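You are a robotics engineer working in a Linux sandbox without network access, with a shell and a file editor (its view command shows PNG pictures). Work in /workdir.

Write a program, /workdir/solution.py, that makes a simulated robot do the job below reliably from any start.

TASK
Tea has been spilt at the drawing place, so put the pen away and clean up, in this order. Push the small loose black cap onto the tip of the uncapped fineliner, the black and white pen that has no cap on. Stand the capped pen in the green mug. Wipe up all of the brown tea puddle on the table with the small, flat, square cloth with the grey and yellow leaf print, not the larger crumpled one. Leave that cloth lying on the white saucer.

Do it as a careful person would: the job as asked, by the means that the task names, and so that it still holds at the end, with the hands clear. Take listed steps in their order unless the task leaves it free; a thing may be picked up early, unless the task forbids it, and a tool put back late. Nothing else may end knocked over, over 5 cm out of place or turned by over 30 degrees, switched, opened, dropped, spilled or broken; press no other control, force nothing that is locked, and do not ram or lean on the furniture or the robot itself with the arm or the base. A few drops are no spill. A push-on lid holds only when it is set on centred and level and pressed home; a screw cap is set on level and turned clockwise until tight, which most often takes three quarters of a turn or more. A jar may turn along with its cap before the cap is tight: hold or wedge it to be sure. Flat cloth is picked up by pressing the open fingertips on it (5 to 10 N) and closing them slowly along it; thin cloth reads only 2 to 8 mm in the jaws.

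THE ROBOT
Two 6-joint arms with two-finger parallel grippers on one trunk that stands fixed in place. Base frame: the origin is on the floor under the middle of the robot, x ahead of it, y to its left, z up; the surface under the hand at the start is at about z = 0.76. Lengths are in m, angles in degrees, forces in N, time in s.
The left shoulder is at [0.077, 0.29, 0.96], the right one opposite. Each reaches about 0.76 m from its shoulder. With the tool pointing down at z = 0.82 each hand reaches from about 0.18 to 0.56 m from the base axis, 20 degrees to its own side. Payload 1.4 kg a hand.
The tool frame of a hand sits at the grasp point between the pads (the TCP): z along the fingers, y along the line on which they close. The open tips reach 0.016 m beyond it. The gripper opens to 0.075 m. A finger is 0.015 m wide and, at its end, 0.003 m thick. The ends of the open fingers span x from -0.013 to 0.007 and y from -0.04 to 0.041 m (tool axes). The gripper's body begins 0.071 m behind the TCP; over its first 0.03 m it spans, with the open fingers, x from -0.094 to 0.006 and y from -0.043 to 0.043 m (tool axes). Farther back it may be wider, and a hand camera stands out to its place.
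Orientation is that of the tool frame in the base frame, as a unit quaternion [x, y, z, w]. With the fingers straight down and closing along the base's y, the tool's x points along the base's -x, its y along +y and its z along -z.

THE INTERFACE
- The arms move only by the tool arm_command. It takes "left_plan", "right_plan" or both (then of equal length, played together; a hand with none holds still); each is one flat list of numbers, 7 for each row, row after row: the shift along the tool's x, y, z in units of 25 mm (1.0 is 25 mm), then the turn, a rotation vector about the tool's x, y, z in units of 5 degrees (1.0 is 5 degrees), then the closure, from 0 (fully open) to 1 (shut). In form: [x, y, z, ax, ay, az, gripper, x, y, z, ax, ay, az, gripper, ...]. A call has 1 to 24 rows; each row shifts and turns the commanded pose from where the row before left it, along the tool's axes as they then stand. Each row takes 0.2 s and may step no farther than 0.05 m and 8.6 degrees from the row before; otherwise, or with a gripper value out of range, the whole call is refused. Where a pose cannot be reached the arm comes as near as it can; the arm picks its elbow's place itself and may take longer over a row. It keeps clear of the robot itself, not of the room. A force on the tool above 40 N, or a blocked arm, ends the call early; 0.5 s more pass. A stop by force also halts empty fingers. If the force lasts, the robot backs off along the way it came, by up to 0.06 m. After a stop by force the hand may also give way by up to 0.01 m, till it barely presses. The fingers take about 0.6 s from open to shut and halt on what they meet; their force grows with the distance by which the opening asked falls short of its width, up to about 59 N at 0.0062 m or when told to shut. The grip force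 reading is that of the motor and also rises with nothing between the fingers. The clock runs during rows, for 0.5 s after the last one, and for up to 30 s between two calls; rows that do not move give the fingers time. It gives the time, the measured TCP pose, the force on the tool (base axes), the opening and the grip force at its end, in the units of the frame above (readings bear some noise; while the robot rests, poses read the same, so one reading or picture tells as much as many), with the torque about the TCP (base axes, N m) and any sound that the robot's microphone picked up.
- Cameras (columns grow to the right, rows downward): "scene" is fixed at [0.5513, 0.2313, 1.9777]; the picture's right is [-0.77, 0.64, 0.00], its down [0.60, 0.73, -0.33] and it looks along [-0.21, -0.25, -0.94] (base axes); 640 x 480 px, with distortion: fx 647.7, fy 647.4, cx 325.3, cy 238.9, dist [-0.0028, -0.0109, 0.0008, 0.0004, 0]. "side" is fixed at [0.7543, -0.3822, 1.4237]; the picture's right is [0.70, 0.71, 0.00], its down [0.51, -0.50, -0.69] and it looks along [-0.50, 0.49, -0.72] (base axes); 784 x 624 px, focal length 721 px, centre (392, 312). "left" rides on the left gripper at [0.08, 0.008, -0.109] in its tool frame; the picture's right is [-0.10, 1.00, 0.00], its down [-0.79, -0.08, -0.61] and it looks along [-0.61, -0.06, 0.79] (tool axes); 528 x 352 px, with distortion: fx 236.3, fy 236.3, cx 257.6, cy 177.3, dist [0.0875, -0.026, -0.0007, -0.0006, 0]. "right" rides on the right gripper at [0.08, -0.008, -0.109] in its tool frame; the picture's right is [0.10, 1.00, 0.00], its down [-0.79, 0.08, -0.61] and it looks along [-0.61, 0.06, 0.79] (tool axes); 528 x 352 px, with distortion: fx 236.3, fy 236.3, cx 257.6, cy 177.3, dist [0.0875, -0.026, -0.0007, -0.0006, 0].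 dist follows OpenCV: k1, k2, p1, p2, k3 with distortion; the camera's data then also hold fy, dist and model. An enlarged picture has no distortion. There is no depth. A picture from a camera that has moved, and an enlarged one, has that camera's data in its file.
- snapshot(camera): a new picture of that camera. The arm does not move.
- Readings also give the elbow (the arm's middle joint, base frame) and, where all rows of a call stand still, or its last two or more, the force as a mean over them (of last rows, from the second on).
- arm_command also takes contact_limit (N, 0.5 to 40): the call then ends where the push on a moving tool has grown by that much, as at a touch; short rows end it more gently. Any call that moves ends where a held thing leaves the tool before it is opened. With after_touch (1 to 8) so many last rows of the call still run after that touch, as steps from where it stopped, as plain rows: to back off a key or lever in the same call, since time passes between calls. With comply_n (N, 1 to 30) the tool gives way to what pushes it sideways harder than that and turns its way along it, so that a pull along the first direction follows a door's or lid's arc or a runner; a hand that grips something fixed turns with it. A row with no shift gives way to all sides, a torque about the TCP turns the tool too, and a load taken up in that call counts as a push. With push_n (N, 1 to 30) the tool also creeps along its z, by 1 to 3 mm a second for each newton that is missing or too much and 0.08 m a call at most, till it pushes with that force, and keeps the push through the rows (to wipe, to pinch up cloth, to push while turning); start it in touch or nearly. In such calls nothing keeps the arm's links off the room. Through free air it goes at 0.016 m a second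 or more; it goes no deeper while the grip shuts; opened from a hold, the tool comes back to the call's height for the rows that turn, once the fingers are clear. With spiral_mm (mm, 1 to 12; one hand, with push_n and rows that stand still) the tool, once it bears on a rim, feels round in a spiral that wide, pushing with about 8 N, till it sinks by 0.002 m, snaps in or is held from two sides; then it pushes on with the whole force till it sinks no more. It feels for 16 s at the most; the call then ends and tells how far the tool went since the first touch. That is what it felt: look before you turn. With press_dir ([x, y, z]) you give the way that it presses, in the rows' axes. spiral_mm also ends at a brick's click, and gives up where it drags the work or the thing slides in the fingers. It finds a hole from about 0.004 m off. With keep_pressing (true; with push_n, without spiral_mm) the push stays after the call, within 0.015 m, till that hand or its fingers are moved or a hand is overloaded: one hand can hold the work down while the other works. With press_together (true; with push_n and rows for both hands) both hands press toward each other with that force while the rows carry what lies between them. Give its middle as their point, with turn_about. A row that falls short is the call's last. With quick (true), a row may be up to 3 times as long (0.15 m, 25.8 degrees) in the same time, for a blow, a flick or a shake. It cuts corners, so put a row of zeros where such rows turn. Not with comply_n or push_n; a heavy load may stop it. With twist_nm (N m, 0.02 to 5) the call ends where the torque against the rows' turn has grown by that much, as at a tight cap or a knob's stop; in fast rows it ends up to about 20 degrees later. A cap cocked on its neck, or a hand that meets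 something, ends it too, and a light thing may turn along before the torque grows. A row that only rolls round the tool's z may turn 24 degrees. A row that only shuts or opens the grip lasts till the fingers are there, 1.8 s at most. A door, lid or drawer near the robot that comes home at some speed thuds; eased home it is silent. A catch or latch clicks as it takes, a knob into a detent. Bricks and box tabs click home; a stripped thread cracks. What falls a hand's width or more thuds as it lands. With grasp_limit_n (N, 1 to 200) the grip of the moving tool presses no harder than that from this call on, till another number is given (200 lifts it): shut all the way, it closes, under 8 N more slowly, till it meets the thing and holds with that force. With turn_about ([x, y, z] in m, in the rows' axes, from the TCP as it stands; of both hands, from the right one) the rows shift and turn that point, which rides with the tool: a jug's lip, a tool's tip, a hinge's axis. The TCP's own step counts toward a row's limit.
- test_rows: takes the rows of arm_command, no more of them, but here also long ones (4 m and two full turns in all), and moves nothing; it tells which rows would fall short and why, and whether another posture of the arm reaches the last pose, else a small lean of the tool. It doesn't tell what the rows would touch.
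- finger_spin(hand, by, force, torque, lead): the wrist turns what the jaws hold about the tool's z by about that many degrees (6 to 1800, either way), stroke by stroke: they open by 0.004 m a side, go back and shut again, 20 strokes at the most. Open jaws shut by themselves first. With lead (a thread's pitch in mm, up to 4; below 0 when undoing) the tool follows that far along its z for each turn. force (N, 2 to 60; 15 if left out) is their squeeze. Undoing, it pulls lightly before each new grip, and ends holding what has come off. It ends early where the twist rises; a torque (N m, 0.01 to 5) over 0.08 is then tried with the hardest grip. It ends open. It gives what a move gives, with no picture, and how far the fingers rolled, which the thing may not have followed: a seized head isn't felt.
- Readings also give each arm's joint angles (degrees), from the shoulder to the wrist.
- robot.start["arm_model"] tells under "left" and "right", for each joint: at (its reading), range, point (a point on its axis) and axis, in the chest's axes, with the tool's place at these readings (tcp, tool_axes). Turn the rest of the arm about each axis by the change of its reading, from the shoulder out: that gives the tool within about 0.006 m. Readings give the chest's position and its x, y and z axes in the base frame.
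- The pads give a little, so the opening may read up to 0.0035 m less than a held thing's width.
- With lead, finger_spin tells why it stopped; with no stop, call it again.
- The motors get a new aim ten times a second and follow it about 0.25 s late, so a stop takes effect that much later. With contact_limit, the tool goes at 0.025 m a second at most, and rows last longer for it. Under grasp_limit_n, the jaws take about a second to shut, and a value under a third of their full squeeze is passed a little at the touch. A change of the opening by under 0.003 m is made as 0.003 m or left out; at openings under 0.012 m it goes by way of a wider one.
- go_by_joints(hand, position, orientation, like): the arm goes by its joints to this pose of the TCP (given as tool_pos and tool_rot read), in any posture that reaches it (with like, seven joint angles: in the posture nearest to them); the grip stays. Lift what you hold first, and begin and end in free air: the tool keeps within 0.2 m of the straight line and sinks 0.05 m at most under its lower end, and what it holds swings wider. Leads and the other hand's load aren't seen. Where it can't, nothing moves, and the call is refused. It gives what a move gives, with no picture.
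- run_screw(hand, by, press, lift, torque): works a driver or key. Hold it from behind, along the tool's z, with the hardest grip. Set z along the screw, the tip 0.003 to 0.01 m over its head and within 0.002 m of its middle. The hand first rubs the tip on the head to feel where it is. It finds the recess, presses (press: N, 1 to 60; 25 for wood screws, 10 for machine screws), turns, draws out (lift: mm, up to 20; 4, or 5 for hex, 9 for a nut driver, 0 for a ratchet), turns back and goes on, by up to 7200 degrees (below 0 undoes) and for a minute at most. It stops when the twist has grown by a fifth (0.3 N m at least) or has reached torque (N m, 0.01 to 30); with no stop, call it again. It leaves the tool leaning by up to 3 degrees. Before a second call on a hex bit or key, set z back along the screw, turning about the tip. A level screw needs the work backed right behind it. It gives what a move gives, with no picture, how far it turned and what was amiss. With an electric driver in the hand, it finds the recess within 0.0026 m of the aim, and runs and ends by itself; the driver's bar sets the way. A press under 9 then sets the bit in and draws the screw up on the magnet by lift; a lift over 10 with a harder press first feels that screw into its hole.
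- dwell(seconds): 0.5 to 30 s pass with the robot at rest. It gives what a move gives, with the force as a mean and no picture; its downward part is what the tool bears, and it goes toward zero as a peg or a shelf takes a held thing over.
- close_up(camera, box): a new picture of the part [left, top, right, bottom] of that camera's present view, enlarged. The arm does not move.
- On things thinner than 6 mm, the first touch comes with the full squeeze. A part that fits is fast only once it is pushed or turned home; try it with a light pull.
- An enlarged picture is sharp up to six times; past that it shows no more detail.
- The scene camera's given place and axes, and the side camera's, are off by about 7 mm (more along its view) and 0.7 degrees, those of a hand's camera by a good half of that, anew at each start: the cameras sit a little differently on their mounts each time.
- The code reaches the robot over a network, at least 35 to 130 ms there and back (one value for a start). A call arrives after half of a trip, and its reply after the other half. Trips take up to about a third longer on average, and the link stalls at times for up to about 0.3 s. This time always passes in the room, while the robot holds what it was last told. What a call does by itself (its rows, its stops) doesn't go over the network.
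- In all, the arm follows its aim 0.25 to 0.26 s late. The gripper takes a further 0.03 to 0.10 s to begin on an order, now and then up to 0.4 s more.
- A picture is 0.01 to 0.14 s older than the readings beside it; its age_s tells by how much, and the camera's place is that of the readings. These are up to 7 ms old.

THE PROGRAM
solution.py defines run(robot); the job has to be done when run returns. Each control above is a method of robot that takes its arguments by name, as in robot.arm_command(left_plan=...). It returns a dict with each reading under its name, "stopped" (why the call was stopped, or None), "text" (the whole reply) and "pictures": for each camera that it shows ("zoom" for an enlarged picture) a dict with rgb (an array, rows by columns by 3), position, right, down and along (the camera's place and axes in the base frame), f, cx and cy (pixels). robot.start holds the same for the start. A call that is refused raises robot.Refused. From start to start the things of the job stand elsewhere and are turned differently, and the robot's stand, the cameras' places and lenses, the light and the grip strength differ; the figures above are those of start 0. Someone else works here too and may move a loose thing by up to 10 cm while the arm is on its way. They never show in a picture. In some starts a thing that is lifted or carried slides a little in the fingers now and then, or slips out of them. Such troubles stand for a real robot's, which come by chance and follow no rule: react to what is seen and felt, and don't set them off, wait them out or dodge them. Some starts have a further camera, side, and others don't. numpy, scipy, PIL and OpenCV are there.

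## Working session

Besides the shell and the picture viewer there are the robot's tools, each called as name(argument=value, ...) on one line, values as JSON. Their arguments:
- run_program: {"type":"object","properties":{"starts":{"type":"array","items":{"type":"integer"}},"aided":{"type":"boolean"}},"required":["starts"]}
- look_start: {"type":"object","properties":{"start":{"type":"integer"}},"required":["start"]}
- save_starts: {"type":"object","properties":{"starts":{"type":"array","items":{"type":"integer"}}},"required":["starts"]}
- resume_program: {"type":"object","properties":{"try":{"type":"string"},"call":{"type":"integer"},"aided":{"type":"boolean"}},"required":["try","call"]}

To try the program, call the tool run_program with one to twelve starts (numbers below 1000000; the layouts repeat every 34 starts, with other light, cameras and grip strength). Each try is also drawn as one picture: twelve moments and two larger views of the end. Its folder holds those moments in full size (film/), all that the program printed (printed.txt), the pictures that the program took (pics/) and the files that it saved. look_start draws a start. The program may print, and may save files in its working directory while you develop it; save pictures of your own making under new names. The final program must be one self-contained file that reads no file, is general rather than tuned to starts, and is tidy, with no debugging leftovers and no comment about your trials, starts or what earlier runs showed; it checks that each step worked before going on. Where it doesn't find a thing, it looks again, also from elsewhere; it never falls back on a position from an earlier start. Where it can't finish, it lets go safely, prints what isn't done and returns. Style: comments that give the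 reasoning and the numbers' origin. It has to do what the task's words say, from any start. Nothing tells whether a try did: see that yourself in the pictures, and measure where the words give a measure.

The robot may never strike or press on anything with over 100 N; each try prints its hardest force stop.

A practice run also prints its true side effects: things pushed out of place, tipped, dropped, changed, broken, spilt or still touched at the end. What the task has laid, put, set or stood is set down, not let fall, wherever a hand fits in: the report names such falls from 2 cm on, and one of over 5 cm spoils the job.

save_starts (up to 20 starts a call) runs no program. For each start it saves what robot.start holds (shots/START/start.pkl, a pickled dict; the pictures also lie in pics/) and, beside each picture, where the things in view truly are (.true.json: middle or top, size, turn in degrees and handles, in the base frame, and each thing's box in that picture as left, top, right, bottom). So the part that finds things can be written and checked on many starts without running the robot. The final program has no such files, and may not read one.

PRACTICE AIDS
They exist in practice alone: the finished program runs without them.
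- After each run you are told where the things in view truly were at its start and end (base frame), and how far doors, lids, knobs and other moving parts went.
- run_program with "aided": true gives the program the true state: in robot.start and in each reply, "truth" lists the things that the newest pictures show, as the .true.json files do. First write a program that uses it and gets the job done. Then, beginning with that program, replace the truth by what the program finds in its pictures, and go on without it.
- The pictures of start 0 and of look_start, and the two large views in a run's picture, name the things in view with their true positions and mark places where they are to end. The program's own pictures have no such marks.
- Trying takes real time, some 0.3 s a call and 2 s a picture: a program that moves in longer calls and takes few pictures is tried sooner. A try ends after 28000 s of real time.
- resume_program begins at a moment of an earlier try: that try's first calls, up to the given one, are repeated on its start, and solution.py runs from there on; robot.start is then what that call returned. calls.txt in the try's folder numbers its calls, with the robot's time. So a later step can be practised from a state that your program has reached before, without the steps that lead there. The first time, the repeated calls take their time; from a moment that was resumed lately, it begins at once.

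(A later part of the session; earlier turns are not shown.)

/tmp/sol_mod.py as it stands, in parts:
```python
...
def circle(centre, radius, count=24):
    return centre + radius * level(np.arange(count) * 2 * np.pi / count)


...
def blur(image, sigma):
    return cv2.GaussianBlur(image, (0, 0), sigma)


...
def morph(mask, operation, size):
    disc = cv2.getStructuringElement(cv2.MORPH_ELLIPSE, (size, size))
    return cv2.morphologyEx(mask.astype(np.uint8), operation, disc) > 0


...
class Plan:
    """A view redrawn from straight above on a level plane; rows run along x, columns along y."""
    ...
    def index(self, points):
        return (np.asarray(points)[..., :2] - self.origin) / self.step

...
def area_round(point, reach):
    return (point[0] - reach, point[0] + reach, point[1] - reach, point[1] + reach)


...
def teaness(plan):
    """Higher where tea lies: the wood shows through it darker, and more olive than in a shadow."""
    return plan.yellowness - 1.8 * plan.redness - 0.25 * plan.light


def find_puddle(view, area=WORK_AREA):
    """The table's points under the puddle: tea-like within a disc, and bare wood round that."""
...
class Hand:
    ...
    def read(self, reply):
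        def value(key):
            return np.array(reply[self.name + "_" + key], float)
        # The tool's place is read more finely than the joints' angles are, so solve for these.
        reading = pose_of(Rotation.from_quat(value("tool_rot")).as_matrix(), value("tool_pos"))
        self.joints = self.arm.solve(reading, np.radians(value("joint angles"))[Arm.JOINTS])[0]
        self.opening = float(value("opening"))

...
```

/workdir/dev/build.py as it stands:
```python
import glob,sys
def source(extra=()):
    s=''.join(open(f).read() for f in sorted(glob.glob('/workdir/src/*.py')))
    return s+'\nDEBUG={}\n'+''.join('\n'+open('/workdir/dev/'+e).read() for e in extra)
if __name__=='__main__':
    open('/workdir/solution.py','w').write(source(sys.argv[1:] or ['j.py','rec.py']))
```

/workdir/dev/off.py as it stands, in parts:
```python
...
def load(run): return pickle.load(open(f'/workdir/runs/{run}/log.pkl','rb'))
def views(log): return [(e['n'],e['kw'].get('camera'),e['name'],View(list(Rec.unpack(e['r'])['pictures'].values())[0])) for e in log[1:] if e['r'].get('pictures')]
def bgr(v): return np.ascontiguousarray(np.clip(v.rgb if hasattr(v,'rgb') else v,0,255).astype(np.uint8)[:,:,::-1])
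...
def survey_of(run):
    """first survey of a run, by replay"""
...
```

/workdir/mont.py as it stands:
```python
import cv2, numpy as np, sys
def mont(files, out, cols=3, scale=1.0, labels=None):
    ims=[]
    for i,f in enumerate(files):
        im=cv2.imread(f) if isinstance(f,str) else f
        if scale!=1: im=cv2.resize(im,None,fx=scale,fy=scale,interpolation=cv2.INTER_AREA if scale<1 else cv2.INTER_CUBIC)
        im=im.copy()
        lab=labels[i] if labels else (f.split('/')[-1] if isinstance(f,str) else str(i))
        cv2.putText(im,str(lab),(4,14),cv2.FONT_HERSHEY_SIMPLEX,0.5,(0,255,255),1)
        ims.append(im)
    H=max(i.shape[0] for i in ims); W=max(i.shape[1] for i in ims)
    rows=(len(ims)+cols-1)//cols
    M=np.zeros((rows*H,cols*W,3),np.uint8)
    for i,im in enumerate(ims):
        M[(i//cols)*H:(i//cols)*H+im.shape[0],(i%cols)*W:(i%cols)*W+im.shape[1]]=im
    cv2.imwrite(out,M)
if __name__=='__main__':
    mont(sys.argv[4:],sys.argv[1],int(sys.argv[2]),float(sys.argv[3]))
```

```bash
cd /workdir && sed -n 1,260p src/j_job.py
```

```text
# ---------------------------------------------------------------------------------- the job

OUTLINES = {"pen": WHOLE_PEN, "cap": WHOLE_CAP, "capped pen": CAPPED_PEN}
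CLOTH_BUNDLE = Rod((-0.025, 0.0, 0.025), (-1.0, 0.0, 0.0), 0.05, 0.025)     # in the tool's frame
MIDDLE = on_table((0.40, 0.0))                  # both hands work well here


def middle_of(place):
    if isinstance(place, Rod):
        return place.middle
    return place.foot if isinstance(place, Mug) else np.reshape(place, (-1, 3)).mean(axis=0)


class Job:
    """The steps of the job.  Each can be begun again after Trouble, from whatever state that left."""

    def __init__(self, robot):
        self.rig = Rig(robot)
        self.left, self.right = self.rig.hands
        self.eyes = Eyes(self.rig)
        self.room = Room(self.rig, self.eyes)
        self.places = self.room.places
        self.done = []

    # ------------------------------------------------------------------------------ looking

    def parking(self, hand):
        """Beside the table's near edge, out of every camera's way."""
        side = 1 if hand is self.left else -1
        return pose_of(pointing_down(side * np.pi / 4), [0.2, side * 0.52, 0.97])

    def look_round(self):
        for hand in self.rig.hands:
            hand.go(self.parking(hand), 0.04)
        view = self.eyes.survey()
        self.eyes.map = TableMap(view)
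        for name in ("pen", "cap", "mug", "saucer", "cloth", "puddle"):
            self.places[name] = FINDERS[name](view)
        self.room.far = 0.05 + max([MIDDLE[0]] + [middle_of(place)[0] for place in self.places.values() if place is not None])

    def travel(self, hand, target, but=None):
        lowest = Body(hand, hand.joints).heights.min()
        if lowest < 0.025:
            hand.go(shifted(hand.pose, (0.045 - lowest) * UP), 0.015)
        self.room.travel(hand, target, but)

    def park(self, hand):
        if np.linalg.norm(twist(hand.pose, self.parking(hand))) > 0.1:
            self.travel(hand, self.parking(hand))
            hand.fingers(FULL_OPENING)

    def uncover(self, point):
        """Move the hands so that the scene camera sees all that lies within reach of the point."""
        for hand in sorted(self.rig.hands, key=lambda hand: bool(hand.holds)):
            if hand.holds:
                self.travel(hand, self.room.aside(hand, point))
            else:
                self.park(hand)

    def views(self, near):
        """Views of the table, first from the scene camera and then from a free hand's."""
        self.uncover(near)
        yield self.eyes.survey()
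        for hand in self.rig.hands:
            if hand.holds:
                self.travel(hand, self.room.aside(hand, on_table(hand.rod.middle)))
                yield self.eyes.survey()
        for hand, side in zip(self.rig.hands, (1, -1)):
            if not hand.holds:
                for y in (0.25, 0.05):
                    spot = np.array([0.43, side * y, TABLE_Z + 0.18])
                    self.travel(hand, pose_of(pointing_down(hand.bearing(spot), 35), spot))
                    yield self.eyes.look(hand)
                self.park(hand)

    def find(self, name, near=MIDDLE):
        """Where the thing is; it is looked for if that is not known."""
        views = self.views(self.lost.pop(name, near)) if self.places.get(name) is None else ()
        for view in views:
            self.places[name] = FINDERS[name](view)
            if self.places[name] is not None:
                break
        if self.places[name] is None:
            raise Trouble(f"the {name} is nowhere to be seen")
        return self.places[name]

    lost = {}

    def forget(self, name):
        self.lost[name] = middle_of(self.places.pop(name))

    def check_places(self, hand):
        """Look from the hand and from above.  Where bare wood shows in a thing's place, it was moved."""
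        seen_from_hand = self.eyes.look(hand)
        views = [self.eyes.whole("scene")] + [seen_from_hand] * seen_from_hand.located
        for name in ("mug", "saucer", "cloth"):
            if self.places.get(name) is None:
                continue
            middle = middle_of(self.places[name])
            if name == "mug":
                points = np.vstack([circle(middle + height * UP, MUG_RADIUS - 0.009) for height in (0.01, MUG_HEIGHT)])
            elif name == "saucer":
                points = circle(middle + SAUCER_HEIGHT * UP, SAUCER_RADIUS - 0.01)
            else:
                points = middle + 0.7 * (self.places[name][::37] - middle)
            bare = max(view.shows_wood(points).mean() for view in views)
            DEBUG.setdefault('bare', {})[name] = round(float(bare), 2)
            if bare > 0.06:
                self.forget(name)
                raise Trouble(f"the {name} has been moved")
        return seen_from_hand

    # ------------------------------------------------------------------------------ pen and cap

    def holder_of(self, name):
        return next((hand for hand in self.rig.hands if hand.holds == name), None)

    def set_down(self, hand, heading=0.0):
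        """Put what the hand holds on bare wood, and take the hand off it."""
        name = hand.holds
        if name == "cloth":
            spot = max(circle(MIDDLE, 0.04, 8), key=self.eyes.map.bare_under)
            self.lay_cloth(hand, spot, self.room.axes_for(hand, spot + 0.02 * UP, hand.bearing(spot) + np.array([-1, 1]))[0])
        else:
            target = self.room.onto_table(hand, MIDDLE, heading)
            self.travel(hand, shifted(target, 0.05 * UP))
            self.eyes.look(hand)
            hand.go(target, 0.008)
            hand.release(0.03)
            hand.go(shifted(hand.pose, HOVER * UP), 0.015)
        self.lost[name] = hand.pose[:3, 3] - HOVER * UP
        self.park(hand)

    def plan_grasp(self, hand, name, rod, backward=False):
        """Tool axes for taking the rod, how far behind its front it is taken, and the plan's mark."""
        if rod.stands:
            back, headings = 0.020, hand.bearing(rod.front) + np.radians([-60, 30])
        else:
            back = {"pen": 0.075, "cap": 0.028, "capped pen": CAPPED_LENGTH - 0.02}[name]
            headings = np.repeat(heading_of(-rod.axis if backward else rod.axis), 2)
        axes, mark = self.room.axes_for(hand, rod.at(back), headings, (5, 38), but=name, opening=0.04)
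        return axes, back, mark

    def pick(self, hand, name, rod, axes, back):
        """Take the rod.  On the way down the hand's camera checks twice that it is where it was."""
        def pose(height):
            if rod.stands:      # the pads reach a little past the grip, and leave the mouth free
                return placed(axes, (0.0, 0.0, 0.012), rod.at(back) + height * UP)
            return placed(axes, FINGERTIP, on_table(rod.at(back), height - 0.001))
        hand.fingers(FULL_OPENING)
        self.travel(hand, pose(HOVER))
        for height in (0.032, 0.0):
            view = self.check_places(hand) if height else self.eyes.look(hand)
            seen, contrast = OUTLINES[name].fit_on_table(rod, [view], 0.0015)
            DEBUG['pick'](self, hand, name, rod, seen, contrast, view)
            if contrast < SEEN or np.linalg.norm(seen.middle - rod.middle) > 0.012:
                self.forget(name)
                raise Trouble(f"the {name} has been moved")
            rod = seen
            if height:
                hand.go(pose(height), 0.02, within=0.0015)
        hand.fingers(0.034)
        hand.go(pose(0.0), 0.007, within=0.001 if rod.stands else None)
        self.forget(name)
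        if name == "cap":       # close gently, or the first finger to arrive knocks it over
            hand.fingers(0.018)
            hand.fingers(0.0, grasp_limit_n=7)
        hand.fingers(0.0, grasp_limit_n=200)
        hand.fingers(0.0, 2)
        if not 0.006 < hand.opening < 0.0135:
            hand.release(0.034)
            raise Trouble(f"the fingers missed the {name}")
        held = rod.moved(np.linalg.inv(hand.pose))      # the fingers centre it between them
        hand.holds, hand.load = name, Rod(held.front * [1, 0, 1], held.axis * [1, 0, 1], held.length)
        hand.go(shifted(hand.pose, 0.045 * UP), 0.015)

    def fetch(self, hand, name):
        """Have the pen or the cap in that hand, in a way that lets the two meet."""
        while hand.holds != name:
            if hand.holds:
                self.set_down(hand)
            rod = self.find(name)
            other = self.rig.other(hand)
            if other.holds:
                self.travel(other, self.room.aside(other, rod.middle))
            axes, back, mark = self.plan_grasp(hand, name, rod)
            if mark < Room.ENOUGH:
                raise Trouble(f"the {name} lies out of reach")
            self.pick(hand, name, rod, axes, back)

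    def measure_meeting(self):
        """Look at the pen's tip and the cap's mouth from two sides, to learn how they lie in the hands."""
        spot = (self.left.rod.at(0.03) + self.right.rod.at(0.01)) / 2
        reach = 0.035 + np.linalg.norm(self.left.rod.front - self.right.rod.front) / 2
        self.eyes.look(self.right)
        views = [self.eyes.close(camera, spot, reach) for camera in ("right", "scene")]
        for hand, outline, spread in ((self.left, PEN_FRONT, [0.002, 0.0015, 0.002, 0.01, 0.025, 0.01]),
                                      (self.right, CAP_FRONT, [0.001, 0.0007, 0.001, 0.01, 0.02, 0.01])):
            seen, contrast = outline.fit(hand.rod, views, hand.pose, spread)
            DEBUG['meet'](self, hand, outline, seen, contrast, views)
            if contrast < SEEN:
                self.set_down(hand)
                raise Trouble("a part is not seen where the hand should hold it")
            hand.load = seen.moved(np.linalg.inv(hand.pose))

    def pen_before_cap(self, tilt, tip):
        """The left hand's pose with the pen so tilted, and its tip there: into the cap, up, across."""
        cap, pose = self.right.rod, self.left.pose
        axes = basis(-cap.axis, UP)
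        rotation = swing(self.left.rod.axis, axes @ [np.cos(tilt), np.sin(tilt), 0.0]) @ pose[:3, :3]
        return placed(rotation, self.left.load.front, cap.front + axes @ tip)

    def tip_in_cap(self):
        """Where the readings put the pen's tip: into the cap, up and across."""
        cap = self.right.rod
        return (self.left.rod.front - cap.front) @ basis(-cap.axis, UP)

    def press(self, postures, forces, leads=(0.0, 0.0)):
        """Rows in which pen and cap push on each other with these forces: into the cap, up and across."""
        forces = np.array(forces) @ basis(-self.right.rod.axis, UP).T
        self.rig.play({hand: np.clip(joints + lead + hand.arm.give(joints, hand.load.front, way * forces),
                                     hand.arm.low, hand.arm.high)
                       for hand, joints, lead, way in zip(self.rig.hands, postures, leads, (1, -1))})

    def enter_cap(self):
        """Get the pen's tip into the cap's mouth, and slide it in.  False if it went astray.

        The tip's cone fits the mouth too closely to go in straight.  Tilted, its lower edge dips in
        first; pressed down on that edge and brought in line, it then centres itself.
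        """
        left, right = self.rig.hands
        aim = np.array([-0.001, 0.0013, 0.0])       # the tip looks a little longer than it is
        for short in (0.012, 0.003, 0.0, 0.0, 0.0):
            left.go(self.pen_before_cap(TILT, aim - [short, 0, 0]), 0.01, within=0.0007)
            self.measure_meeting()
            DEBUG['tip'](self, 'aim')
            if not short and np.all(np.abs(self.tip_in_cap() - aim) < [0.002, 0.0008, 0.0008]):
                break
        steps = [(TILT, (0.002, 0.0013, 0), (0.3, 0, 0)), (TILT, (0.002, 0.0013, 0), (2, 0, 0)),
                 (TILT, (0.002, 0.0005, 0), (2, -1.5, 0)), (TILT / 2, (0.003, 0, 0), (2, -1.2, 0)),
                 (0.0, (0.003, 0, 0), (2, -1.2, 0))]
        postures = left.joints_for(np.array([self.pen_before_cap(tilt, tip) for tilt, tip, _ in steps]))
        steady, leads = right.joints, [hand.command - hand.joints for hand in self.rig.hands]
        posture, force = left.joints, np.zeros(3)
        for next_posture, (_, _, next_force) in zip(postures, steps):
            self.press([np.linspace(posture, next_posture, 9)[1:], steady], np.linspace(force, next_force, 9)[1:], leads)
            posture, force = next_posture, next_force
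            DEBUG['tip'](self, 'enter')
        for _ in range(6):
            depth, *aside = self.tip_in_cap()
            if np.linalg.norm(aside) > 0.005 or depth > PEN_SHOULDER - 0.003:
                break
            self.press([left.joints_for(self.pen_before_cap(0.0, (depth, 0, 0))), steady], [(3, 0, 0)] * 4, leads)
            DEBUG['tip'](self, 'slide')
        depth, *aside = self.tip_in_cap()
        return np.linalg.norm(aside) < 0.004 and 0.012 < depth < PEN_SHOULDER + 0.008

    def pulse(self, force):
```

```bash
cd /workdir && sed -n 260,490p src/j_job.py; cat dev/j.py dev/rec.py dev/dry.py dev/off.py dev/sim.py dev/crops.py dev/sheet.py
```

```text
    def pulse(self, force):
        """Build a force up along the pen and let it off again, within one call: a call that ends
        with the joints wound up counts as blocked, and the robot's backing off would pull the cap off."""
        rise = np.append(np.linspace(0, force, 7)[1:], force)
        self.press([hand.joints for hand in self.rig.hands], np.outer(np.append(rise, rise[::-1] - force / 6), (1, 0, 0)))
        DEBUG['tip'](self, 'pulse %g' % force)

    def snap_cap(self):
        """Push the cap home.  It is fast if it is heard to snap, or if it withstands a light pull."""
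        for force in (15, 22):
            self.rig.heard = ""
            self.pulse(force)
            if "snap" in self.rig.heard and "pop" not in self.rig.heard:
                return True
        depth = self.tip_in_cap()[0]
        self.pulse(-3.5)        # a loose cap slides at 2 N, a fast one holds over 5 N
        return self.tip_in_cap()[0] > max(depth, PEN_SHOULDER) - 0.003

    def cap_pen(self):
        left, right = self.rig.hands
        self.find("mug")
        self.fetch(left, "pen")
        self.fetch(right, "cap")
        pen_pose, cap_pose, mark = self.room.meeting(left, right)
        DEBUG['say']('meeting', DEBUG['marks'])
        if mark < Room.ENOUGH:
            self.set_down(right)
            raise Trouble("the hands find no room to meet")
        self.travel(right, cap_pose)
        right.go(cap_pose, within=0.002)
        self.eyes.look(right)
        self.travel(left, shifted(pen_pose, 0.05 * right.rod.axis))
        left.go(shifted(pen_pose, 0.03 * right.rod.axis), 0.015)
        self.eyes.look(left)
        self.measure_meeting()
        if not (self.enter_cap() and self.snap_cap()):
            left.go(shifted(left.pose, 0.05 * right.rod.axis), 0.008)
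            raise Trouble("the cap did not go on")
        pen = left.rod.reversed().moved(np.linalg.inv(right.pose))
        right.holds, right.load = "capped pen", Rod(pen.front, pen.axis, CAPPED_LENGTH)
        left.release(0.035)
        left.go(shifted(left.pose, -0.045 * left.pose[:3, 2]), 0.012)
        self.park(left)

    def stand_pen(self):
        mug = self.find("mug")
        hand = self.holder_of("capped pen")
        if hand is None:
            raise Trouble("the pen is lost")
        over, inside, mark = self.room.into_mug(hand, middle_of(self.find("puddle")))
        DEBUG['say']('mug', DEBUG['marks'])
        if mark < Room.ENOUGH:
            raise Trouble("the mug is out of reach")
        self.travel(hand, over)
        self.check_places(hand)
        hand.go(over, 0.02, within=0.002)
        hand.go(inside, 0.012)
        self.places["stood pen"] = level(heading_of(-hand.rod.axis))
        hand.release(0.04)
        hand.go(shifted(hand.pose, -0.05 * hand.pose[:3, 2]), 0.015)
        self.park(hand)
        if not pen_in_mug(self.eyes.close("scene", mug.foot + MUG_HEIGHT * UP, 0.07), mug.foot):
            raise Trouble("the pen is not seen in the mug")

    # ------------------------------------------------------------------------------ cloth

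    def plan_pinch(self, hand):
        """Best done square to the cloth's edges, which gives the shortest bundle."""
        points = self.places["cloth"]
        edge = np.radians(cv2.minAreaRect(points[:, :2].astype(np.float32))[2])
        spot = on_table(middle_of(points))
        return self.room.axes_for(hand, spot, hand.bearing(spot) + np.array([-1.2, 1.2]), opening=FULL_OPENING,
                                  liked=lambda heading: 0.85 + 0.15 * np.cos(4 * (heading - edge)))

    def plan_wipe(self, hand, points):
        middle = middle_of(points)
        rim = points[np.argmax(points @ circle(np.zeros(3), 1.0, 8).T, axis=0)]
        return self.room.axes_for(hand, middle + 0.8 * (rim - middle) + 0.005 * UP, hand.bearing(middle) + np.array([-1.5, 1.5]),
                                  rolls=(-20, 20), opening=0.007, loaded=False)

    def plan_laying(self, hand):
        spot = self.places["saucer"] + SAUCER_HEIGHT * UP
        return self.room.axes_for(hand, spot, hand.bearing(spot) + np.array([-1.5, 1.5]), but="saucer", opening=0.05)

    def pinch(self, hand):
        """Press the open fingertips on the cloth and draw them together slowly."""
        axes, _ = self.plan_pinch(hand)
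        spot = on_table(middle_of(self.places["cloth"]))
        hand.fingers(FULL_OPENING)
        self.travel(hand, placed(axes, FINGERTIP, spot + HOVER * UP))
        self.check_places(hand)
        hand.go(placed(axes, FINGERTIP, spot + 0.025 * UP), 0.02, within=0.0015)
        self.check_places(hand)
        hand.go(placed(axes, FINGERTIP, spot + 0.003 * UP), 0.008)
        self.forget("cloth")
        resting = hand.command
        pressing = resting + hand.arm.give(hand.joints, FINGERTIP, -7 * UP)     # the task says 5 to 10 N
        self.rig.play({hand: np.linspace(resting, pressing, 6)[1:]})
        DEBUG['cloth'](self, hand, 'pressed')
        hand.fingers(0.0, 15, grasp_limit_n=200)
        DEBUG['cloth'](self, hand, 'shut')
        self.rig.play({hand: np.linspace(pressing, resting, 5)[1:]})
        if hand.opening < EMPTY:
            raise Trouble("the fingers did not gather the cloth")
        hand.holds, hand.load = "cloth", CLOTH_BUNDLE
        hand.go(shifted(hand.pose, 0.075 * UP), 0.015)
        DEBUG['cloth'](self, hand, 'lifted')

    def take_cloth(self, *plans):
        """The hand with the cloth, which can carry out the first plan and, if it may be, the others."""
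        for _ in range(2):
            hand = self.holder_of("cloth")
            if hand and plans[0](hand)[1] > Room.ENOUGH:
                return hand
            if hand:            # pass it to the other hand by way of the table
                self.set_down(hand)
            self.find("cloth")
            marks = {hand: [plan(hand)[1] for plan in (self.plan_pinch, *plans)] for hand in self.rig.hands}
            DEBUG['say']('cloth marks', {h.name: np.round(m, 2) for h, m in marks.items()})
            hand = max(marks, key=lambda hand: (*(mark > Room.ENOUGH for mark in marks[hand]), min(marks[hand])))
            if marks[hand][0] < Room.ENOUGH:
                raise Trouble("the cloth is out of reach")
            self.park(self.rig.other(hand))
            self.pinch(hand)
        return hand

    def rub(self, hand, points, slant):
        """Sweep the cloth over the points in strokes 12 mm apart, pressing it on lightly."""
        axes, _ = self.plan_wipe(hand, points)
        DEBUG['say']('wipe', DEBUG['marks'])
        across = level(heading_of(axes[:, 1]) + slant)      # sideways the leaning fingers do not dig in
        ahead = np.cross(across, UP)
        lines = np.linspace((points @ ahead).max(), (points @ ahead).min(), 2 + int(np.ptp(points @ ahead) / 0.012))
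        corners = []
        for k, line in enumerate(lines):
            near = points[np.abs(points @ ahead - line) < 0.012] @ across
            if len(near):
                corners += [on_table(line * ahead + end * across, 0.005) for end in (near.min() - 0.005, near.max() + 0.005)[::(-1) ** k]]
        spots = np.vstack([np.linspace(a, b, 2 + int(np.linalg.norm(b - a) / 0.01))[1:] for a, b in zip(corners, corners[1:])])
        # Draw the spots that lie too near the mug, or too far off, toward the one that is easiest.
        def ease(spots):
            return np.min(self.room.marks(Body.at(hand, placed(axes, FINGERTIP, spots), loaded=False))[0], axis=0)
        easiest = spots[np.argmax(ease(spots))]
        drawn = spots + np.linspace(0, 1, 21)[:, None, None] * (easiest - spots)
        spots = drawn[np.argmax(ease(drawn) > Room.ENOUGH, axis=0), np.arange(len(spots))]
        self.travel(hand, placed(axes, FINGERTIP, spots[0] + HOVER * UP))
        self.check_places(hand)
        hand.go(placed(axes, FINGERTIP, spots[0]), 0.012)
        postures = hand.joints_for(placed(axes, FINGERTIP, spots))
        going = np.gradient(spots, axis=0)
        forces = -4 * UP + 3 * going / np.maximum(np.linalg.norm(going, axis=1, keepdims=True), 0.004)
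        forces *= np.minimum(np.minimum(np.arange(len(spots)) + 1, np.arange(len(spots))[::-1]) / 2, 1)[:, None]
        self.rig.play({hand: hand.led(postures) + hand.arm.give(postures, FINGERTIP, forces)})
        DEBUG['cloth'](self, hand, 'rubbed')
        hand.go(shifted(hand.pose, HOVER * UP), 0.015)

    def wipe_tea(self):
        self.find("mug")
        self.find("saucer")
        puddle = self.find("puddle")
        hand = self.take_cloth(lambda hand: self.plan_wipe(hand, puddle), self.plan_laying)
        middle = middle_of(puddle)
        aside = self.room.aside(hand, middle)
        if self.wet_view is None:
            self.travel(hand, aside)
            self.wet_view = self.eyes.close("scene", middle, 0.085)
        wet = puddle
        for slant in np.radians([0, 35, -35, 0]):
            self.rub(hand, wet, slant)
            self.travel(hand, aside)
            wet = tea_left(self.wet_view, self.eyes.close("scene", middle, 0.085), puddle)
            DEBUG['say']('tea left', len(wet), 'of', len(puddle))
            if not len(wet):
                return
        raise Trouble("some tea is left")

    wet_view = None

    def lay_cloth(self, hand, spot, axes):
        self.travel(hand, placed(axes, FINGERTIP, spot + (HOVER + 0.02) * UP), but="saucer")
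        self.check_places(hand)
        hand.go(placed(axes, FINGERTIP, spot + 0.015 * UP), 0.012)
        hand.release(0.05, 8)
        hand.go(shifted(hand.pose, (HOVER + 0.02) * UP), 0.015)

    def leave_cloth(self):
        self.find("mug")
        saucer = self.find("saucer")
        hand = self.take_cloth(self.plan_laying)
        self.lay_cloth(hand, saucer + 0.006 * UP, self.plan_laying(hand)[0])
        self.lost["cloth"] = saucer
        self.park(hand)
        self.places["cloth"] = find_cloth(self.eyes.close("scene", saucer, 0.12), area_round(saucer, 0.12))
        off = np.linalg.norm(middle_of(self.find("cloth"))[:2] - saucer[:2])
        DEBUG['say']('cloth off the saucer by', off)
        if off > 0.025:
            raise Trouble("the cloth does not lie on the saucer")

    # ------------------------------------------------------------------------------ all of it

    def let_go(self):
        for hand in self.rig.hands:
            try:
                if hand.holds:
                    self.set_down(hand)
                self.park(hand)
            except Trouble as trouble:
                print(f"While letting go, {trouble}.")


def run(robot):
    job = Job(robot)
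    job.look_round()
    steps = [("capping the pen", job.cap_pen), ("standing the pen in the mug", job.stand_pen),
             ("wiping up the tea", job.wipe_tea), ("leaving the cloth on the saucer", job.leave_cloth)]
    for name, step in steps:
        for _ in range(4):
            try:
                step()
                job.done.append(name)
                break
            except Trouble as trouble:
                DEBUG['say'](f"In {name}, {trouble}.")
        else:
            break
    job.let_go()
    print("Not done:", ", ".join(name for name, _ in steps if name not in job.done) or "nothing")
# dev: hooks for the whole job
def mm(x): return (np.asarray(x)*1000).round(1)
_job_run=run
def _T(name):
    r=DEBUG['rec']
    for t in r.truth:
        if t['name']==name and 'centre' in t and t['centre'][1]<0.3: return t
def _crop(v,items,centre,reach,size=300):
    c=v.project(centre); r=reach/v.pixel_size(centre); k=size/(2*r)
    M=np.array([[k,0,size/2-k*c[0]],[0,k,size/2-k*c[1]]]); im=cv2.warpAffine(np.ascontiguousarray(np.clip(v.rgb,0,255).astype(np.uint8)[:,:,::-1]),M,(size,size),flags=cv2.INTER_CUBIC)
    for o,rod in items:
        for pts,_ in o.parts(rod.front[None],rod.axis[None],v.position):
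            for p in v.project(pts[0])@M[:,:2].T+M[:,2]: cv2.circle(im,tuple(np.round(p*4).astype(int).tolist()),4,(0,255,0),-1,cv2.LINE_AA,2)
    return im
DEBUG['crops']=[]
def _pick(job,hand,name,rod,seen,contrast,view):
    note('pick',name,'loc',view.located,DEBUG.get('locate'),'moved',mm(seen.middle-rod.middle)[:2],'%.1fdeg'%np.degrees(angle_between(seen.axis,rod.axis)),'c %.2f'%contrast,DEBUG.get('bare'))
    DEBUG['crops'].append(('%d %s %.2f'%(DEBUG['rec'].n,name,contrast),_crop(view,[(OUTLINES[name],seen)],rod.middle,0.025+rod.length/2)))
def _meet(job,hand,outline,seen,contrast,views):
    d=(seen.front-hand.rod.front)@hand.pose[:3,:3]
    s='%s d %s %.1fdeg c %.2f'%(hand.holds,mm(d),np.degrees(angle_between(seen.axis,hand.rod.axis)),contrast)
    if hand is job.left and contrast>=SEEN: DEBUG['m0']=(s,outline,seen); return
    first=DEBUG.pop('m0',None); note(first[0] if first else '',s)
    for v in views: DEBUG['crops'].append(('%d %.2f'%(DEBUG['rec'].n,contrast),_crop(v,[(outline,seen)]+([first[1:]] if first else []),job.right.rod.at(-0.015),0.045)))
def _tip(job,tag):
    p,c=job.left.rod,job.right.rod; s=''; tp,tc=_T('0.5 mm fineliner pen'),_T('pen cap')
    if tp and tc and tag=='aim': s='true %s'%mm(((np.array(tp['centre'])+0.06*p.axis)-(np.array(tc['centre'])+0.019*c.axis))@basis(-c.axis,UP))
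    note(tag,mm(job.tip_in_cap()),'%.1fdeg'%np.degrees(angle_between(p.axis,-c.axis)),s,job.rig.heard)
def _cloth(job,hand,tag):
    r=DEBUG['rec'].last
    note(tag,hand.name,'tip',mm(apply(hand.pose,FINGERTIP)),'open',mm(hand.opening),'F',r[hand.name+'_force'])
DEBUG.update(pick=_pick,meet=_meet,tip=_tip,cloth=_cloth,say=lambda *a:note(*a))
def experiment(robot):
    try: _job_run(robot)
    finally: pickle.dump(DEBUG['crops'],open('crops.pkl','wb')); note('cpu %.0f'%time.process_time())
import pickle, time, os, traceback
np.set_printoptions(precision=4,suppress=True,linewidth=200)
class Rec:
    """dev: records all replies (pictures as png), can replay a log before going live"""
    Refused=Exception
    def __init__(s,robot,replay=None,upto=0):
        s.r=robot; s.log=[]; s.truth=[]; s.n=0; s.replay=replay; s.upto=upto
        s.start=s.unpack(replay[0]['r']) if replay else robot.start
        if robot is not None: s.Refused=robot.Refused
        s.keep('start',{},s.start); DEBUG['rec']=s
    def pack(s,r):
        o=dict(r)
        if r.get('pictures'): o['pictures']={k:{**p,'rgb':cv2.imencode('.png',np.ascontiguousarray(p['rgb']),[cv2.IMWRITE_PNG_COMPRESSION,1])[1]} for k,p in r['pictures'].items()}
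        return o
    @staticmethod
    def unpack(r):
        o=dict(r)
        if r.get('pictures'): o['pictures']={k:{**p,'rgb':cv2.imdecode(p['rgb'],1)} for k,p in r['pictures'].items()}
        return o
    def keep(s,name,kw,r):
        if r.get('truth'): s.truth=r['truth']+s.truth[:100]
        if 'time' in r: s.time=r['time']; s.last=r
        s.log.append(dict(n=s.n,name=name,kw=kw,r=s.pack(r)))
    def __getattr__(s,name):
        def call(**kw):
            s.n+=1
            if s.replay and s.n<=s.upto:
                e=s.replay[s.n]
                assert e['name']==name,('replay differs',s.n,e['name'],name)
                r=s.unpack(e['r'])
            else: r=getattr(s.r,name)(**kw)
            s.keep(name,kw,r)
            if r.get('stopped'): print('  [%d] stopped:'%s.n,r['stopped'])
            return r
        return call
    def T(s,name,key='centre'):
        for t in s.truth:
            if t['name']==name and key in t: return t
    def save(s): pickle.dump(s.log,open('log.pkl','wb'))
def note(*a):
    r=DEBUG.get('rec')
    if r and r.replay and r.n<r.upto: return
    print('[%d %.0fs]'%(r.n,r.time) if r else '',*a)
def run(robot):
    rp=globals().get('REPLAY')
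    rec=Rec(robot,pickle.load(open('/workdir/runs/%s/log.pkl'%rp[0],'rb')),rp[1]) if rp else Rec(robot)
    try: experiment(rec)
    except Exception: print(traceback.format_exc())
    finally: rec.save()
# offline dry run of the whole flow with perception faked
import sys; sys.argv=[sys.argv[0]]+sys.argv[1:]
exec(open('/workdir/dev/sim.py').read().split("if __name__")[0])
for k in('pick','meet','tip','cloth'): DEBUG[k]=lambda *a:None
DEBUG['say']=print
View.shows_wood=lambda s,p:np.zeros(len(p),bool)
Outline.fit=lambda s,rod,*a:(rod,0.6)
def dry(k,change=None):
    job,f=setup(k); e=job.eyes
    def look(h): v=e.camera(h.name); v.located=True; return v
    e.look=look; e.whole=e.camera; e.close=lambda n,*a:e.camera(n); e.survey=lambda *a:e.camera('scene')
    G=globals(); G['pen_in_mug']=lambda *a:True; G['tea_left']=lambda *a:np.zeros((0,3)); G['find_cloth']=lambda v,a:job.places['saucer'][None]
    def enter(self,old=Job.enter_cap):
        old(self); self.left.go(self.pen_before_cap(0,(0.023,0,0))); return True
    job.enter_cap=lambda:enter(job); job.snap_cap=lambda:(job.pulse(15),True)[1]
    if change: change(job)
    return job
if __name__=='__main__':
    job=dry(int(sys.argv[1]))
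    for s in(job.cap_pen,job.stand_pen,job.wipe_tea,job.leave_cloth,job.let_go): t=time.time(); s(); print(s.__name__,time.time()-t)
import sys,pickle,os,glob,json,time
sys.path.insert(0,'/workdir/dev'); sys.path.insert(0,'/workdir')
import build, numpy as np, cv2
from mont import mont
import types
src=build.source(['rec.py']); open('/tmp/sol_mod.py','w').write(src)
exec(compile(src,'/tmp/sol_mod.py','exec'),globals())
def load(run): return pickle.load(open(f'/workdir/runs/{run}/log.pkl','rb'))
def views(log): return [(e['n'],e['kw'].get('camera'),e['name'],View(list(Rec.unpack(e['r'])['pictures'].values())[0])) for e in log[1:] if e['r'].get('pictures')]
def bgr(v): return np.ascontiguousarray(np.clip(v.rgb if hasattr(v,'rgb') else v,0,255).astype(np.uint8)[:,:,::-1])
def joint_log(log,name):
    """commanded and read joints per arm_command"""
    rec=Rec(None,log,0); h=Hand(types.SimpleNamespace(robot=rec),name); C=h.arm.pose(h.joints); out=[]
    for e in log[1:]:
        if e['name']=='arm_command':
            for r in np.reshape(e['kw'].get(name+'_plan',[]),(-1,7)): C=C@pose_of(turn(np.radians(r[3:6]*5)),r[:3]*0.025)
            h.read(e['r']); out.append((e['n'],len(e['kw'].get(name+'_plan',[]))//7,h.arm.solve(C,h.joints)[0],h.joints.copy(),e))
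    return out,h
def mm(x): return (np.asarray(x)*1000).round(1)
def survey_of(run):
    """first survey of a run, by replay"""
    f=f'/tmp/survey_{run}.pkl'
    if os.path.exists(f):
        d=pickle.load(open(f,'rb')); v=View.__new__(View); v.__dict__.update(d); return v
    log=load(run); V=views(log); first=[x for x in V if x[1]=='scene' and x[2]=='snapshot'][0][0]
    rec=Rec(None,log,10**6); rec.n=first-1
    e=Eyes.__new__(Eyes); e.rig=types.SimpleNamespace(hands=[]); e.robot=rec; e.first={'scene':View(rec.start['pictures']['scene'])}
    v=e.survey(); pickle.dump(v.__dict__,open(f,'wb')); return v
def overlay(v,items,centre,reach,size=300):
    """crop of view round a point with outlines [(Outline,Rod)]"""
    c=v.project(centre); r=reach/v.pixel_size(centre); k=size/(2*r)
    M=np.array([[k,0,size/2-k*c[0]],[0,k,size/2-k*c[1]]]); im=cv2.warpAffine(bgr(v),M,(size,size),flags=cv2.INTER_CUBIC)
    for o,rod in items:
        for pts,_ in o.parts(rod.front[None],rod.axis[None],v.position):
            for p in v.project(pts[0])@M[:,:2].T+M[:,2]: cv2.circle(im,tuple(np.round(p*4).astype(int).tolist()),4,(0,255,0),-1,cv2.LINE_AA,2)
    return im
def walk(run,upto=10**6):
    """go through a log as the program would: n -> (view with corrected pose, {hand: pose}, truth)"""
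    log=load(run); rec=Rec(None,log,10**6); rig=Rig(rec); eyes=Eyes(rig); eyes.map=TableMap(survey_of(run)); out={}
    while rec.n+1<min(len(log),upto+1):
        e=log[rec.n+1]; v=None
        if e['name']=='snapshot' and e['kw']['camera'] in('left','right'): v=eyes.look(getattr(rig,e['kw']['camera']))
        elif e['name']=='snapshot': v=eyes.whole(e['kw']['camera'])
        elif e['name']=='close_up': v=View(rec.close_up()['pictures']['zoom']); v.pose=eyes.camera(e['kw']['camera']).pose
        else:
            r=getattr(rec,e['name'])()
            if 'left_tool_pos' in r: [h.read(r) for h in rig.hands]
        if v is not None: out[rec.n]=(v,{h.name:h.pose for h in rig.hands},list(rec.truth[:40]))
    return out,rig,eyes
def tr(truth,name): return next(t for t in truth if t['name']==name and 'centre' in t and t['centre'][1]<0.33)

# offline: a fake robot that follows commands exactly; planning over layouts with the true places
exec(open('/workdir/dev/off.py').read())
from tools_tab import truth
os.chdir('/workdir')
class Fake:
    def __init__(s,k):
        s.start=pickle.load(open(f'shots/{k}/start.pkl','rb')); s.n=0; s.rows=0
def setup(k):
    f=Fake(k); job=Job(f); rig=job.rig
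    def play(paths,closure=None,**o):
        paths=rig.fine_enough(paths)
        for h,p in paths.items():
            h.command=p[-1]; h.joints=p[-1].copy(); f.rows+=len(p)
            if closure is not None: h.closure=closure; h.opening=max(0.075*(1-closure),0.008)
    rig.play=play
    T=truth(k); v=survey_of('008_start0'); base=np.array([0.416,0.084]); sh=np.array(T['0.5 mm fineliner pen']['centre'][:2])-base
    m=TableMap.__new__(TableMap); m.plan=MAP.plan.__class__.__new__(Plan); m.plan.origin=MAP.plan.origin+sh; m.plan.step=0.001
    bare=BARE.copy(); g=np.dstack(np.meshgrid(np.arange(bare.shape[0]),np.arange(bare.shape[1]),indexing='ij'))*0.001+m.plan.origin
    mug=T.get('mug') or {'centre':[0.55,-0.2,0],'yaw':0}; sau=T['saucer']
    for c,r in((mug['centre'],0.05),(sau['centre'],0.062)): bare&=np.linalg.norm(g-c[:2],axis=2)>r
    m.bare=cv2.distanceTransform(bare.astype(np.uint8),cv2.DIST_L2,3)*0.001; job.eyes.map=m
    P=job.places; a=level(np.radians(-9)); P['pen']=Rod(on_table(base+sh,0.005)+0.06*a,a,PEN_LENGTH)
    P['cap']=Rod(on_table(np.array([0.339,0])+sh),-UP,CAP_LENGTH); P['mug']=Mug(on_table(mug['centre']),level(np.radians(mug['yaw']))); P['saucer']=on_table(sau['centre'])
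    x,y=np.mgrid[-48:49:2,-48:49:2]*0.001; sq=np.stack([x.ravel(),y.ravel(),0*x.ravel()],1)
    P['cloth']=on_table(np.array([0.442,0.163])+sh)+sq@turn(UP*np.radians(-6)).T; P['puddle']=on_table(np.array([0.47,-0.05])+sh)+sq[np.linalg.norm(sq,axis=1)<0.042]
    for h in rig.hands: h.go(job.parking(h),0.04)
    job.room.far=0.05+max(middle_of(p)[0] for p in P.values())
    return job,f
MAP=TableMap(survey_of('008_start0')); BARE=MAP.bare>0
BARE[100:420,230:480]=True
def desc(A): return 'hd %4.0f lean %2.0f'%(np.degrees(heading_of(np.cross(A[:,1],UP))),np.degrees(np.arccos(-A[2,2])))
if __name__=='__main__':
  for k in map(int,sys.argv[1:]):
   try:
    t=time.time(); job,f=setup(k); L,R=job.rig.hands; P=job.places; out=[]
    def trav(h,T,tag,**k):
        t=time.time(); job.travel(h,T,**k); out.append('  >%s %s %.1fs'%(tag,DEBUG['marks'][0],time.time()-t))
    for h,n in((L,'pen'),(R,'cap')):
        rod=P[n]
        if n=='cap': T=job.room.aside(L,rod.middle); out.append('aside %s %s'%(DEBUG['marks'][2].round(2),DEBUG['marks'][1])); trav(L,T,'aside')
        A,back,mark=job.plan_grasp(h,n,rod); out.append('%s %s %.2f'%(n,desc(A),mark))
        G=placed(A,(0,0,0.012),rod.at(back)) if rod.stands else placed(A,FINGERTIP,on_table(rod.at(back),-0.001))
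        trav(h,shifted(G,HOVER*UP),n); h.go(G); h.fingers(0); h.holds=n; h.load=rod.moved(np.linalg.inv(G)); del P[n]; h.go(shifted(G,0.045*UP))
    pp,cp,mark=job.room.meeting(L,R); out.append('meet %.2f %s %s should %.2f'%(mark,DEBUG['marks'][2][:3].round(2),np.degrees(DEBUG['marks'][2][3:]).round(),DEBUG['marks'][1].min()))
    trav(R,cp,'R'); trav(L,shifted(pp,0.05*R.rod.axis),'L'); L.go(shifted(pp,-0.023*R.rod.axis))
    pen=L.rod.reversed().moved(np.linalg.inv(R.pose)); R.holds,R.load='capped pen',Rod(pen.front,pen.axis,CAPPED_LENGTH)
    L.release(0.035); L.go(shifted(L.pose,-0.045*L.pose[:3,2])); trav(L,job.parking(L),'park')
    over,ins,mark=job.room.into_mug(R,middle_of(P['puddle'])); out.append('mug %.2f %s %s'%(mark,np.degrees(DEBUG['marks'][2]).round(),desc(ins[:3,:3])))
    trav(R,over,'mug'); R.go(ins); P['stood pen']=level(heading_of(-R.rod.axis)); R.release(0.04); R.go(shifted(R.pose,-0.05*R.pose[:3,2])); trav(R,job.parking(R),'park')
    for h in(L,R):
        s=h.name
        for plan in(job.plan_pinch,lambda h:job.plan_wipe(h,P['puddle']),job.plan_laying):
            A,m=plan(h); s+=' | %s %5.2f'%(desc(A),m)
        out.append(s)
   except Trouble as e: out.append('TROUBLE %s %s'%(e,DEBUG['marks']))
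   if 1:
    print('== %d  %.0fs rows %d'%(k,time.time()-t,f.rows)); print('\n'.join(o for o in out if len(sys.argv)<4 or not o.startswith('  >') or min(map(float,o[o.index('[')+1:o.index(']')].split()))<0.6))
import sys,pickle; sys.path.insert(0,'/workdir')
from mont import mont
import cv2
ims=[];lab=[]
for run in sys.argv[3:]:
    for l,im in pickle.load(open(f'/workdir/runs/{run}/crops.pkl','rb')):
        ims.append(cv2.resize(im,(int(sys.argv[2]),)*2,interpolation=cv2.INTER_AREA)); lab.append(run.split('start')[1]+':'+l)
mont(ims,'/workdir/v/a.png',int(sys.argv[1]),labels=lab)
exec(open('/workdir/dev/off.py').read())
run=sys.argv[1] if sys.argv[1]!='-' else sorted(os.listdir('/workdir/runs'))[-1]
cams=sys.argv[2].split(','); lo,hi=int(sys.argv[3]),int(sys.argv[4]); cols=int(sys.argv[5]); w=int(sys.argv[6])
V=[x for x in views(load(run)) if x[1] in cams and lo<=x[0]<=hi]
mont([cv2.resize(bgr(v),(w,int(w*v.size[1]/v.size[0])),interpolation=cv2.INTER_AREA) for n,c,nm,v in V],'/workdir/v/a.png',cols,labels=[f'{n} {c}' for n,c,nm,v in V])
```

```bash
cd /workdir && cat > dev/t8.py <<'EOF'
exec(open('/workdir/dev/off.py').read())
run=sys.argv[1]
log=load(run); V=[x for x in views(log) if x[1]=='scene' and x[2]=='close_up']
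print([(n) for n,c,nm,v in V])
sv=survey_of(run); pud=find_puddle(sv); mid=pud.mean(0); print(mid,len(pud))
ims=[];lab=[]
for n,c,nm,v in V[-4:]:
    p=Plan(v,area_round(mid,0.09),step=0.0004); im=bgr(p.rgb).copy()
    m=np.zeros(p.seen.shape,np.uint8); m[tuple(np.round(p.index(pud)).astype(int).T)]=1; m=morph(m,cv2.MORPH_CLOSE,7).astype(np.uint8)
    im=np.clip(im*1.4,0,255).astype(np.uint8)
    cs,_=cv2.findContours(m,cv2.RETR_EXTERNAL,cv2.CHAIN_APPROX_NONE)
    for c_ in cs:
        for q in c_[::12]: cv2.circle(im,tuple(q[0].tolist()),1,(0,255,0),-1)
    ims.append(im); lab.append(str(n))
mont(ims,'/workdir/v/a.png',2,labels=lab)
EOF
python3 dev/t8.py 017_start19; grep -n "wipe\|tea\|rubbed" runs/017_start19/printed.txt
```

```text
[4, 5, 6, 7, 46, 53, 63, 68, 93, 107, 119, 130, 131, 132, 133]
[ 0.4692 -0.0906  0.76  ] 3961
29:[107 165s] wipe (array([2.59, 1.01]), array([1.55, 0.98, 0.94, 0.75, 0.61]), array([ -0.3051,  30.0311, -15.744 ]))
30:[115 191s] rubbed left tip [ 429.7 -101.4  767.3] open 5.9 F [-3.3, 4.6, 1.0]
31:[119 198s] tea left 0 of 3961
```

View /workdir/v/a.png

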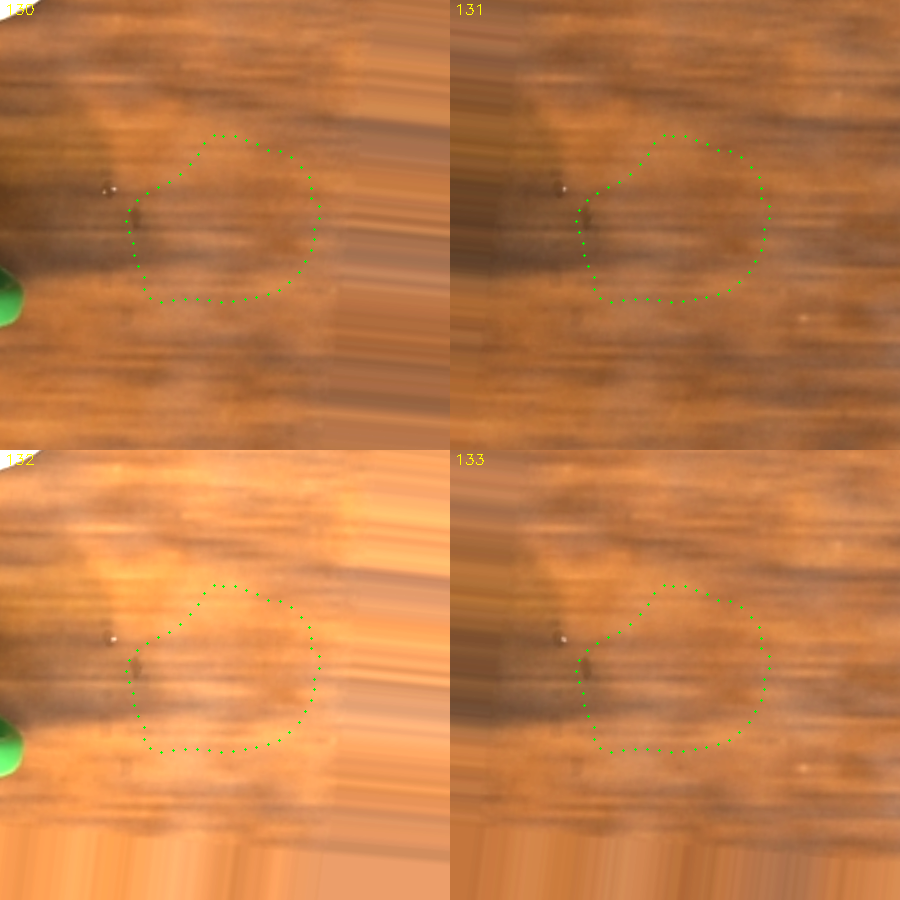

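```bash
cd /workdir && sed -i 's/for n,c,nm,v in V\[-4:\]:/for n,c,nm,v in [(0,0,0,sv)]+[x for x in V if x[0] in map(int,sys.argv[2:])]:/' dev/t8.py && python3 dev/t8.py 017_start19 107 119 133
```

```text
[4, 5, 6, 7, 46, 53, 63, 68, 93, 107, 119, 130, 131, 132, 133]
[ 0.4692 -0.0906  0.76  ] 3961
```

View /workdir/v/a.png

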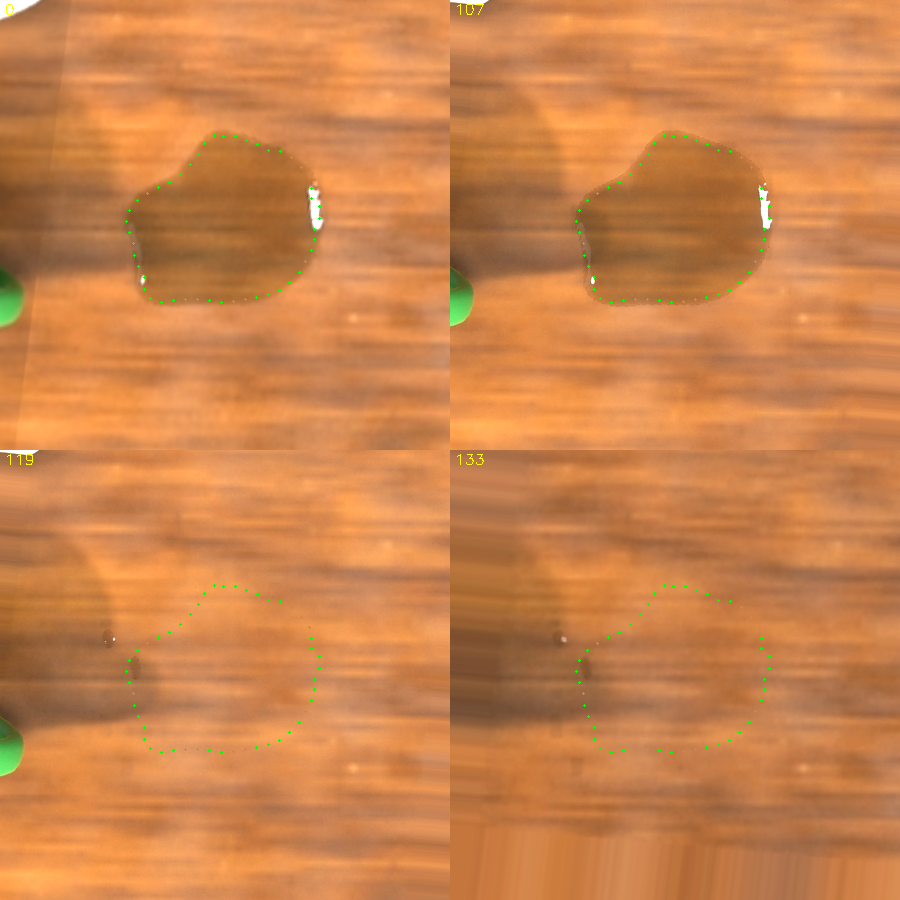

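```bash
cd /workdir && cat > dev/t9.py <<'EOF'
exec(open('/workdir/dev/off.py').read())
run=sys.argv[1]
log=load(run); V={x[0]:x[3] for x in views(log) if x[1]=='scene' and x[2]=='close_up'}
sv=survey_of(run); pud=find_puddle(sv); mid=pud.mean(0)
a,b=[Plan(V[int(n)],area_round(mid,0.085),step=0.0005) for n in sys.argv[2:4]]
def g(x,s): return cv2.cvtColor(np.clip(128+x*128/s,0,255).astype(np.uint8),cv2.COLOR_GRAY2BGR)
d=lambda x:x-np.median(x)
ims=[g(d(blur(teaness(b)-teaness(a),2)),0.2),g(d(blur(b.light-a.light,2)),0.3),g(d(blur(b.redness-a.redness,2)),0.1),g(d(blur(teaness(b),2)),0.2),g(d(blur(b.light,1)-blur(b.light,10)),0.2),bgr(b.rgb)]
mont(ims,'/workdir/v/a.png',3,labels=['dtea','dlight','dred','tea','hp','rgb'])
EOF
python3 dev/t9.py 017_start19 107 119
```

```text
(no output)
```

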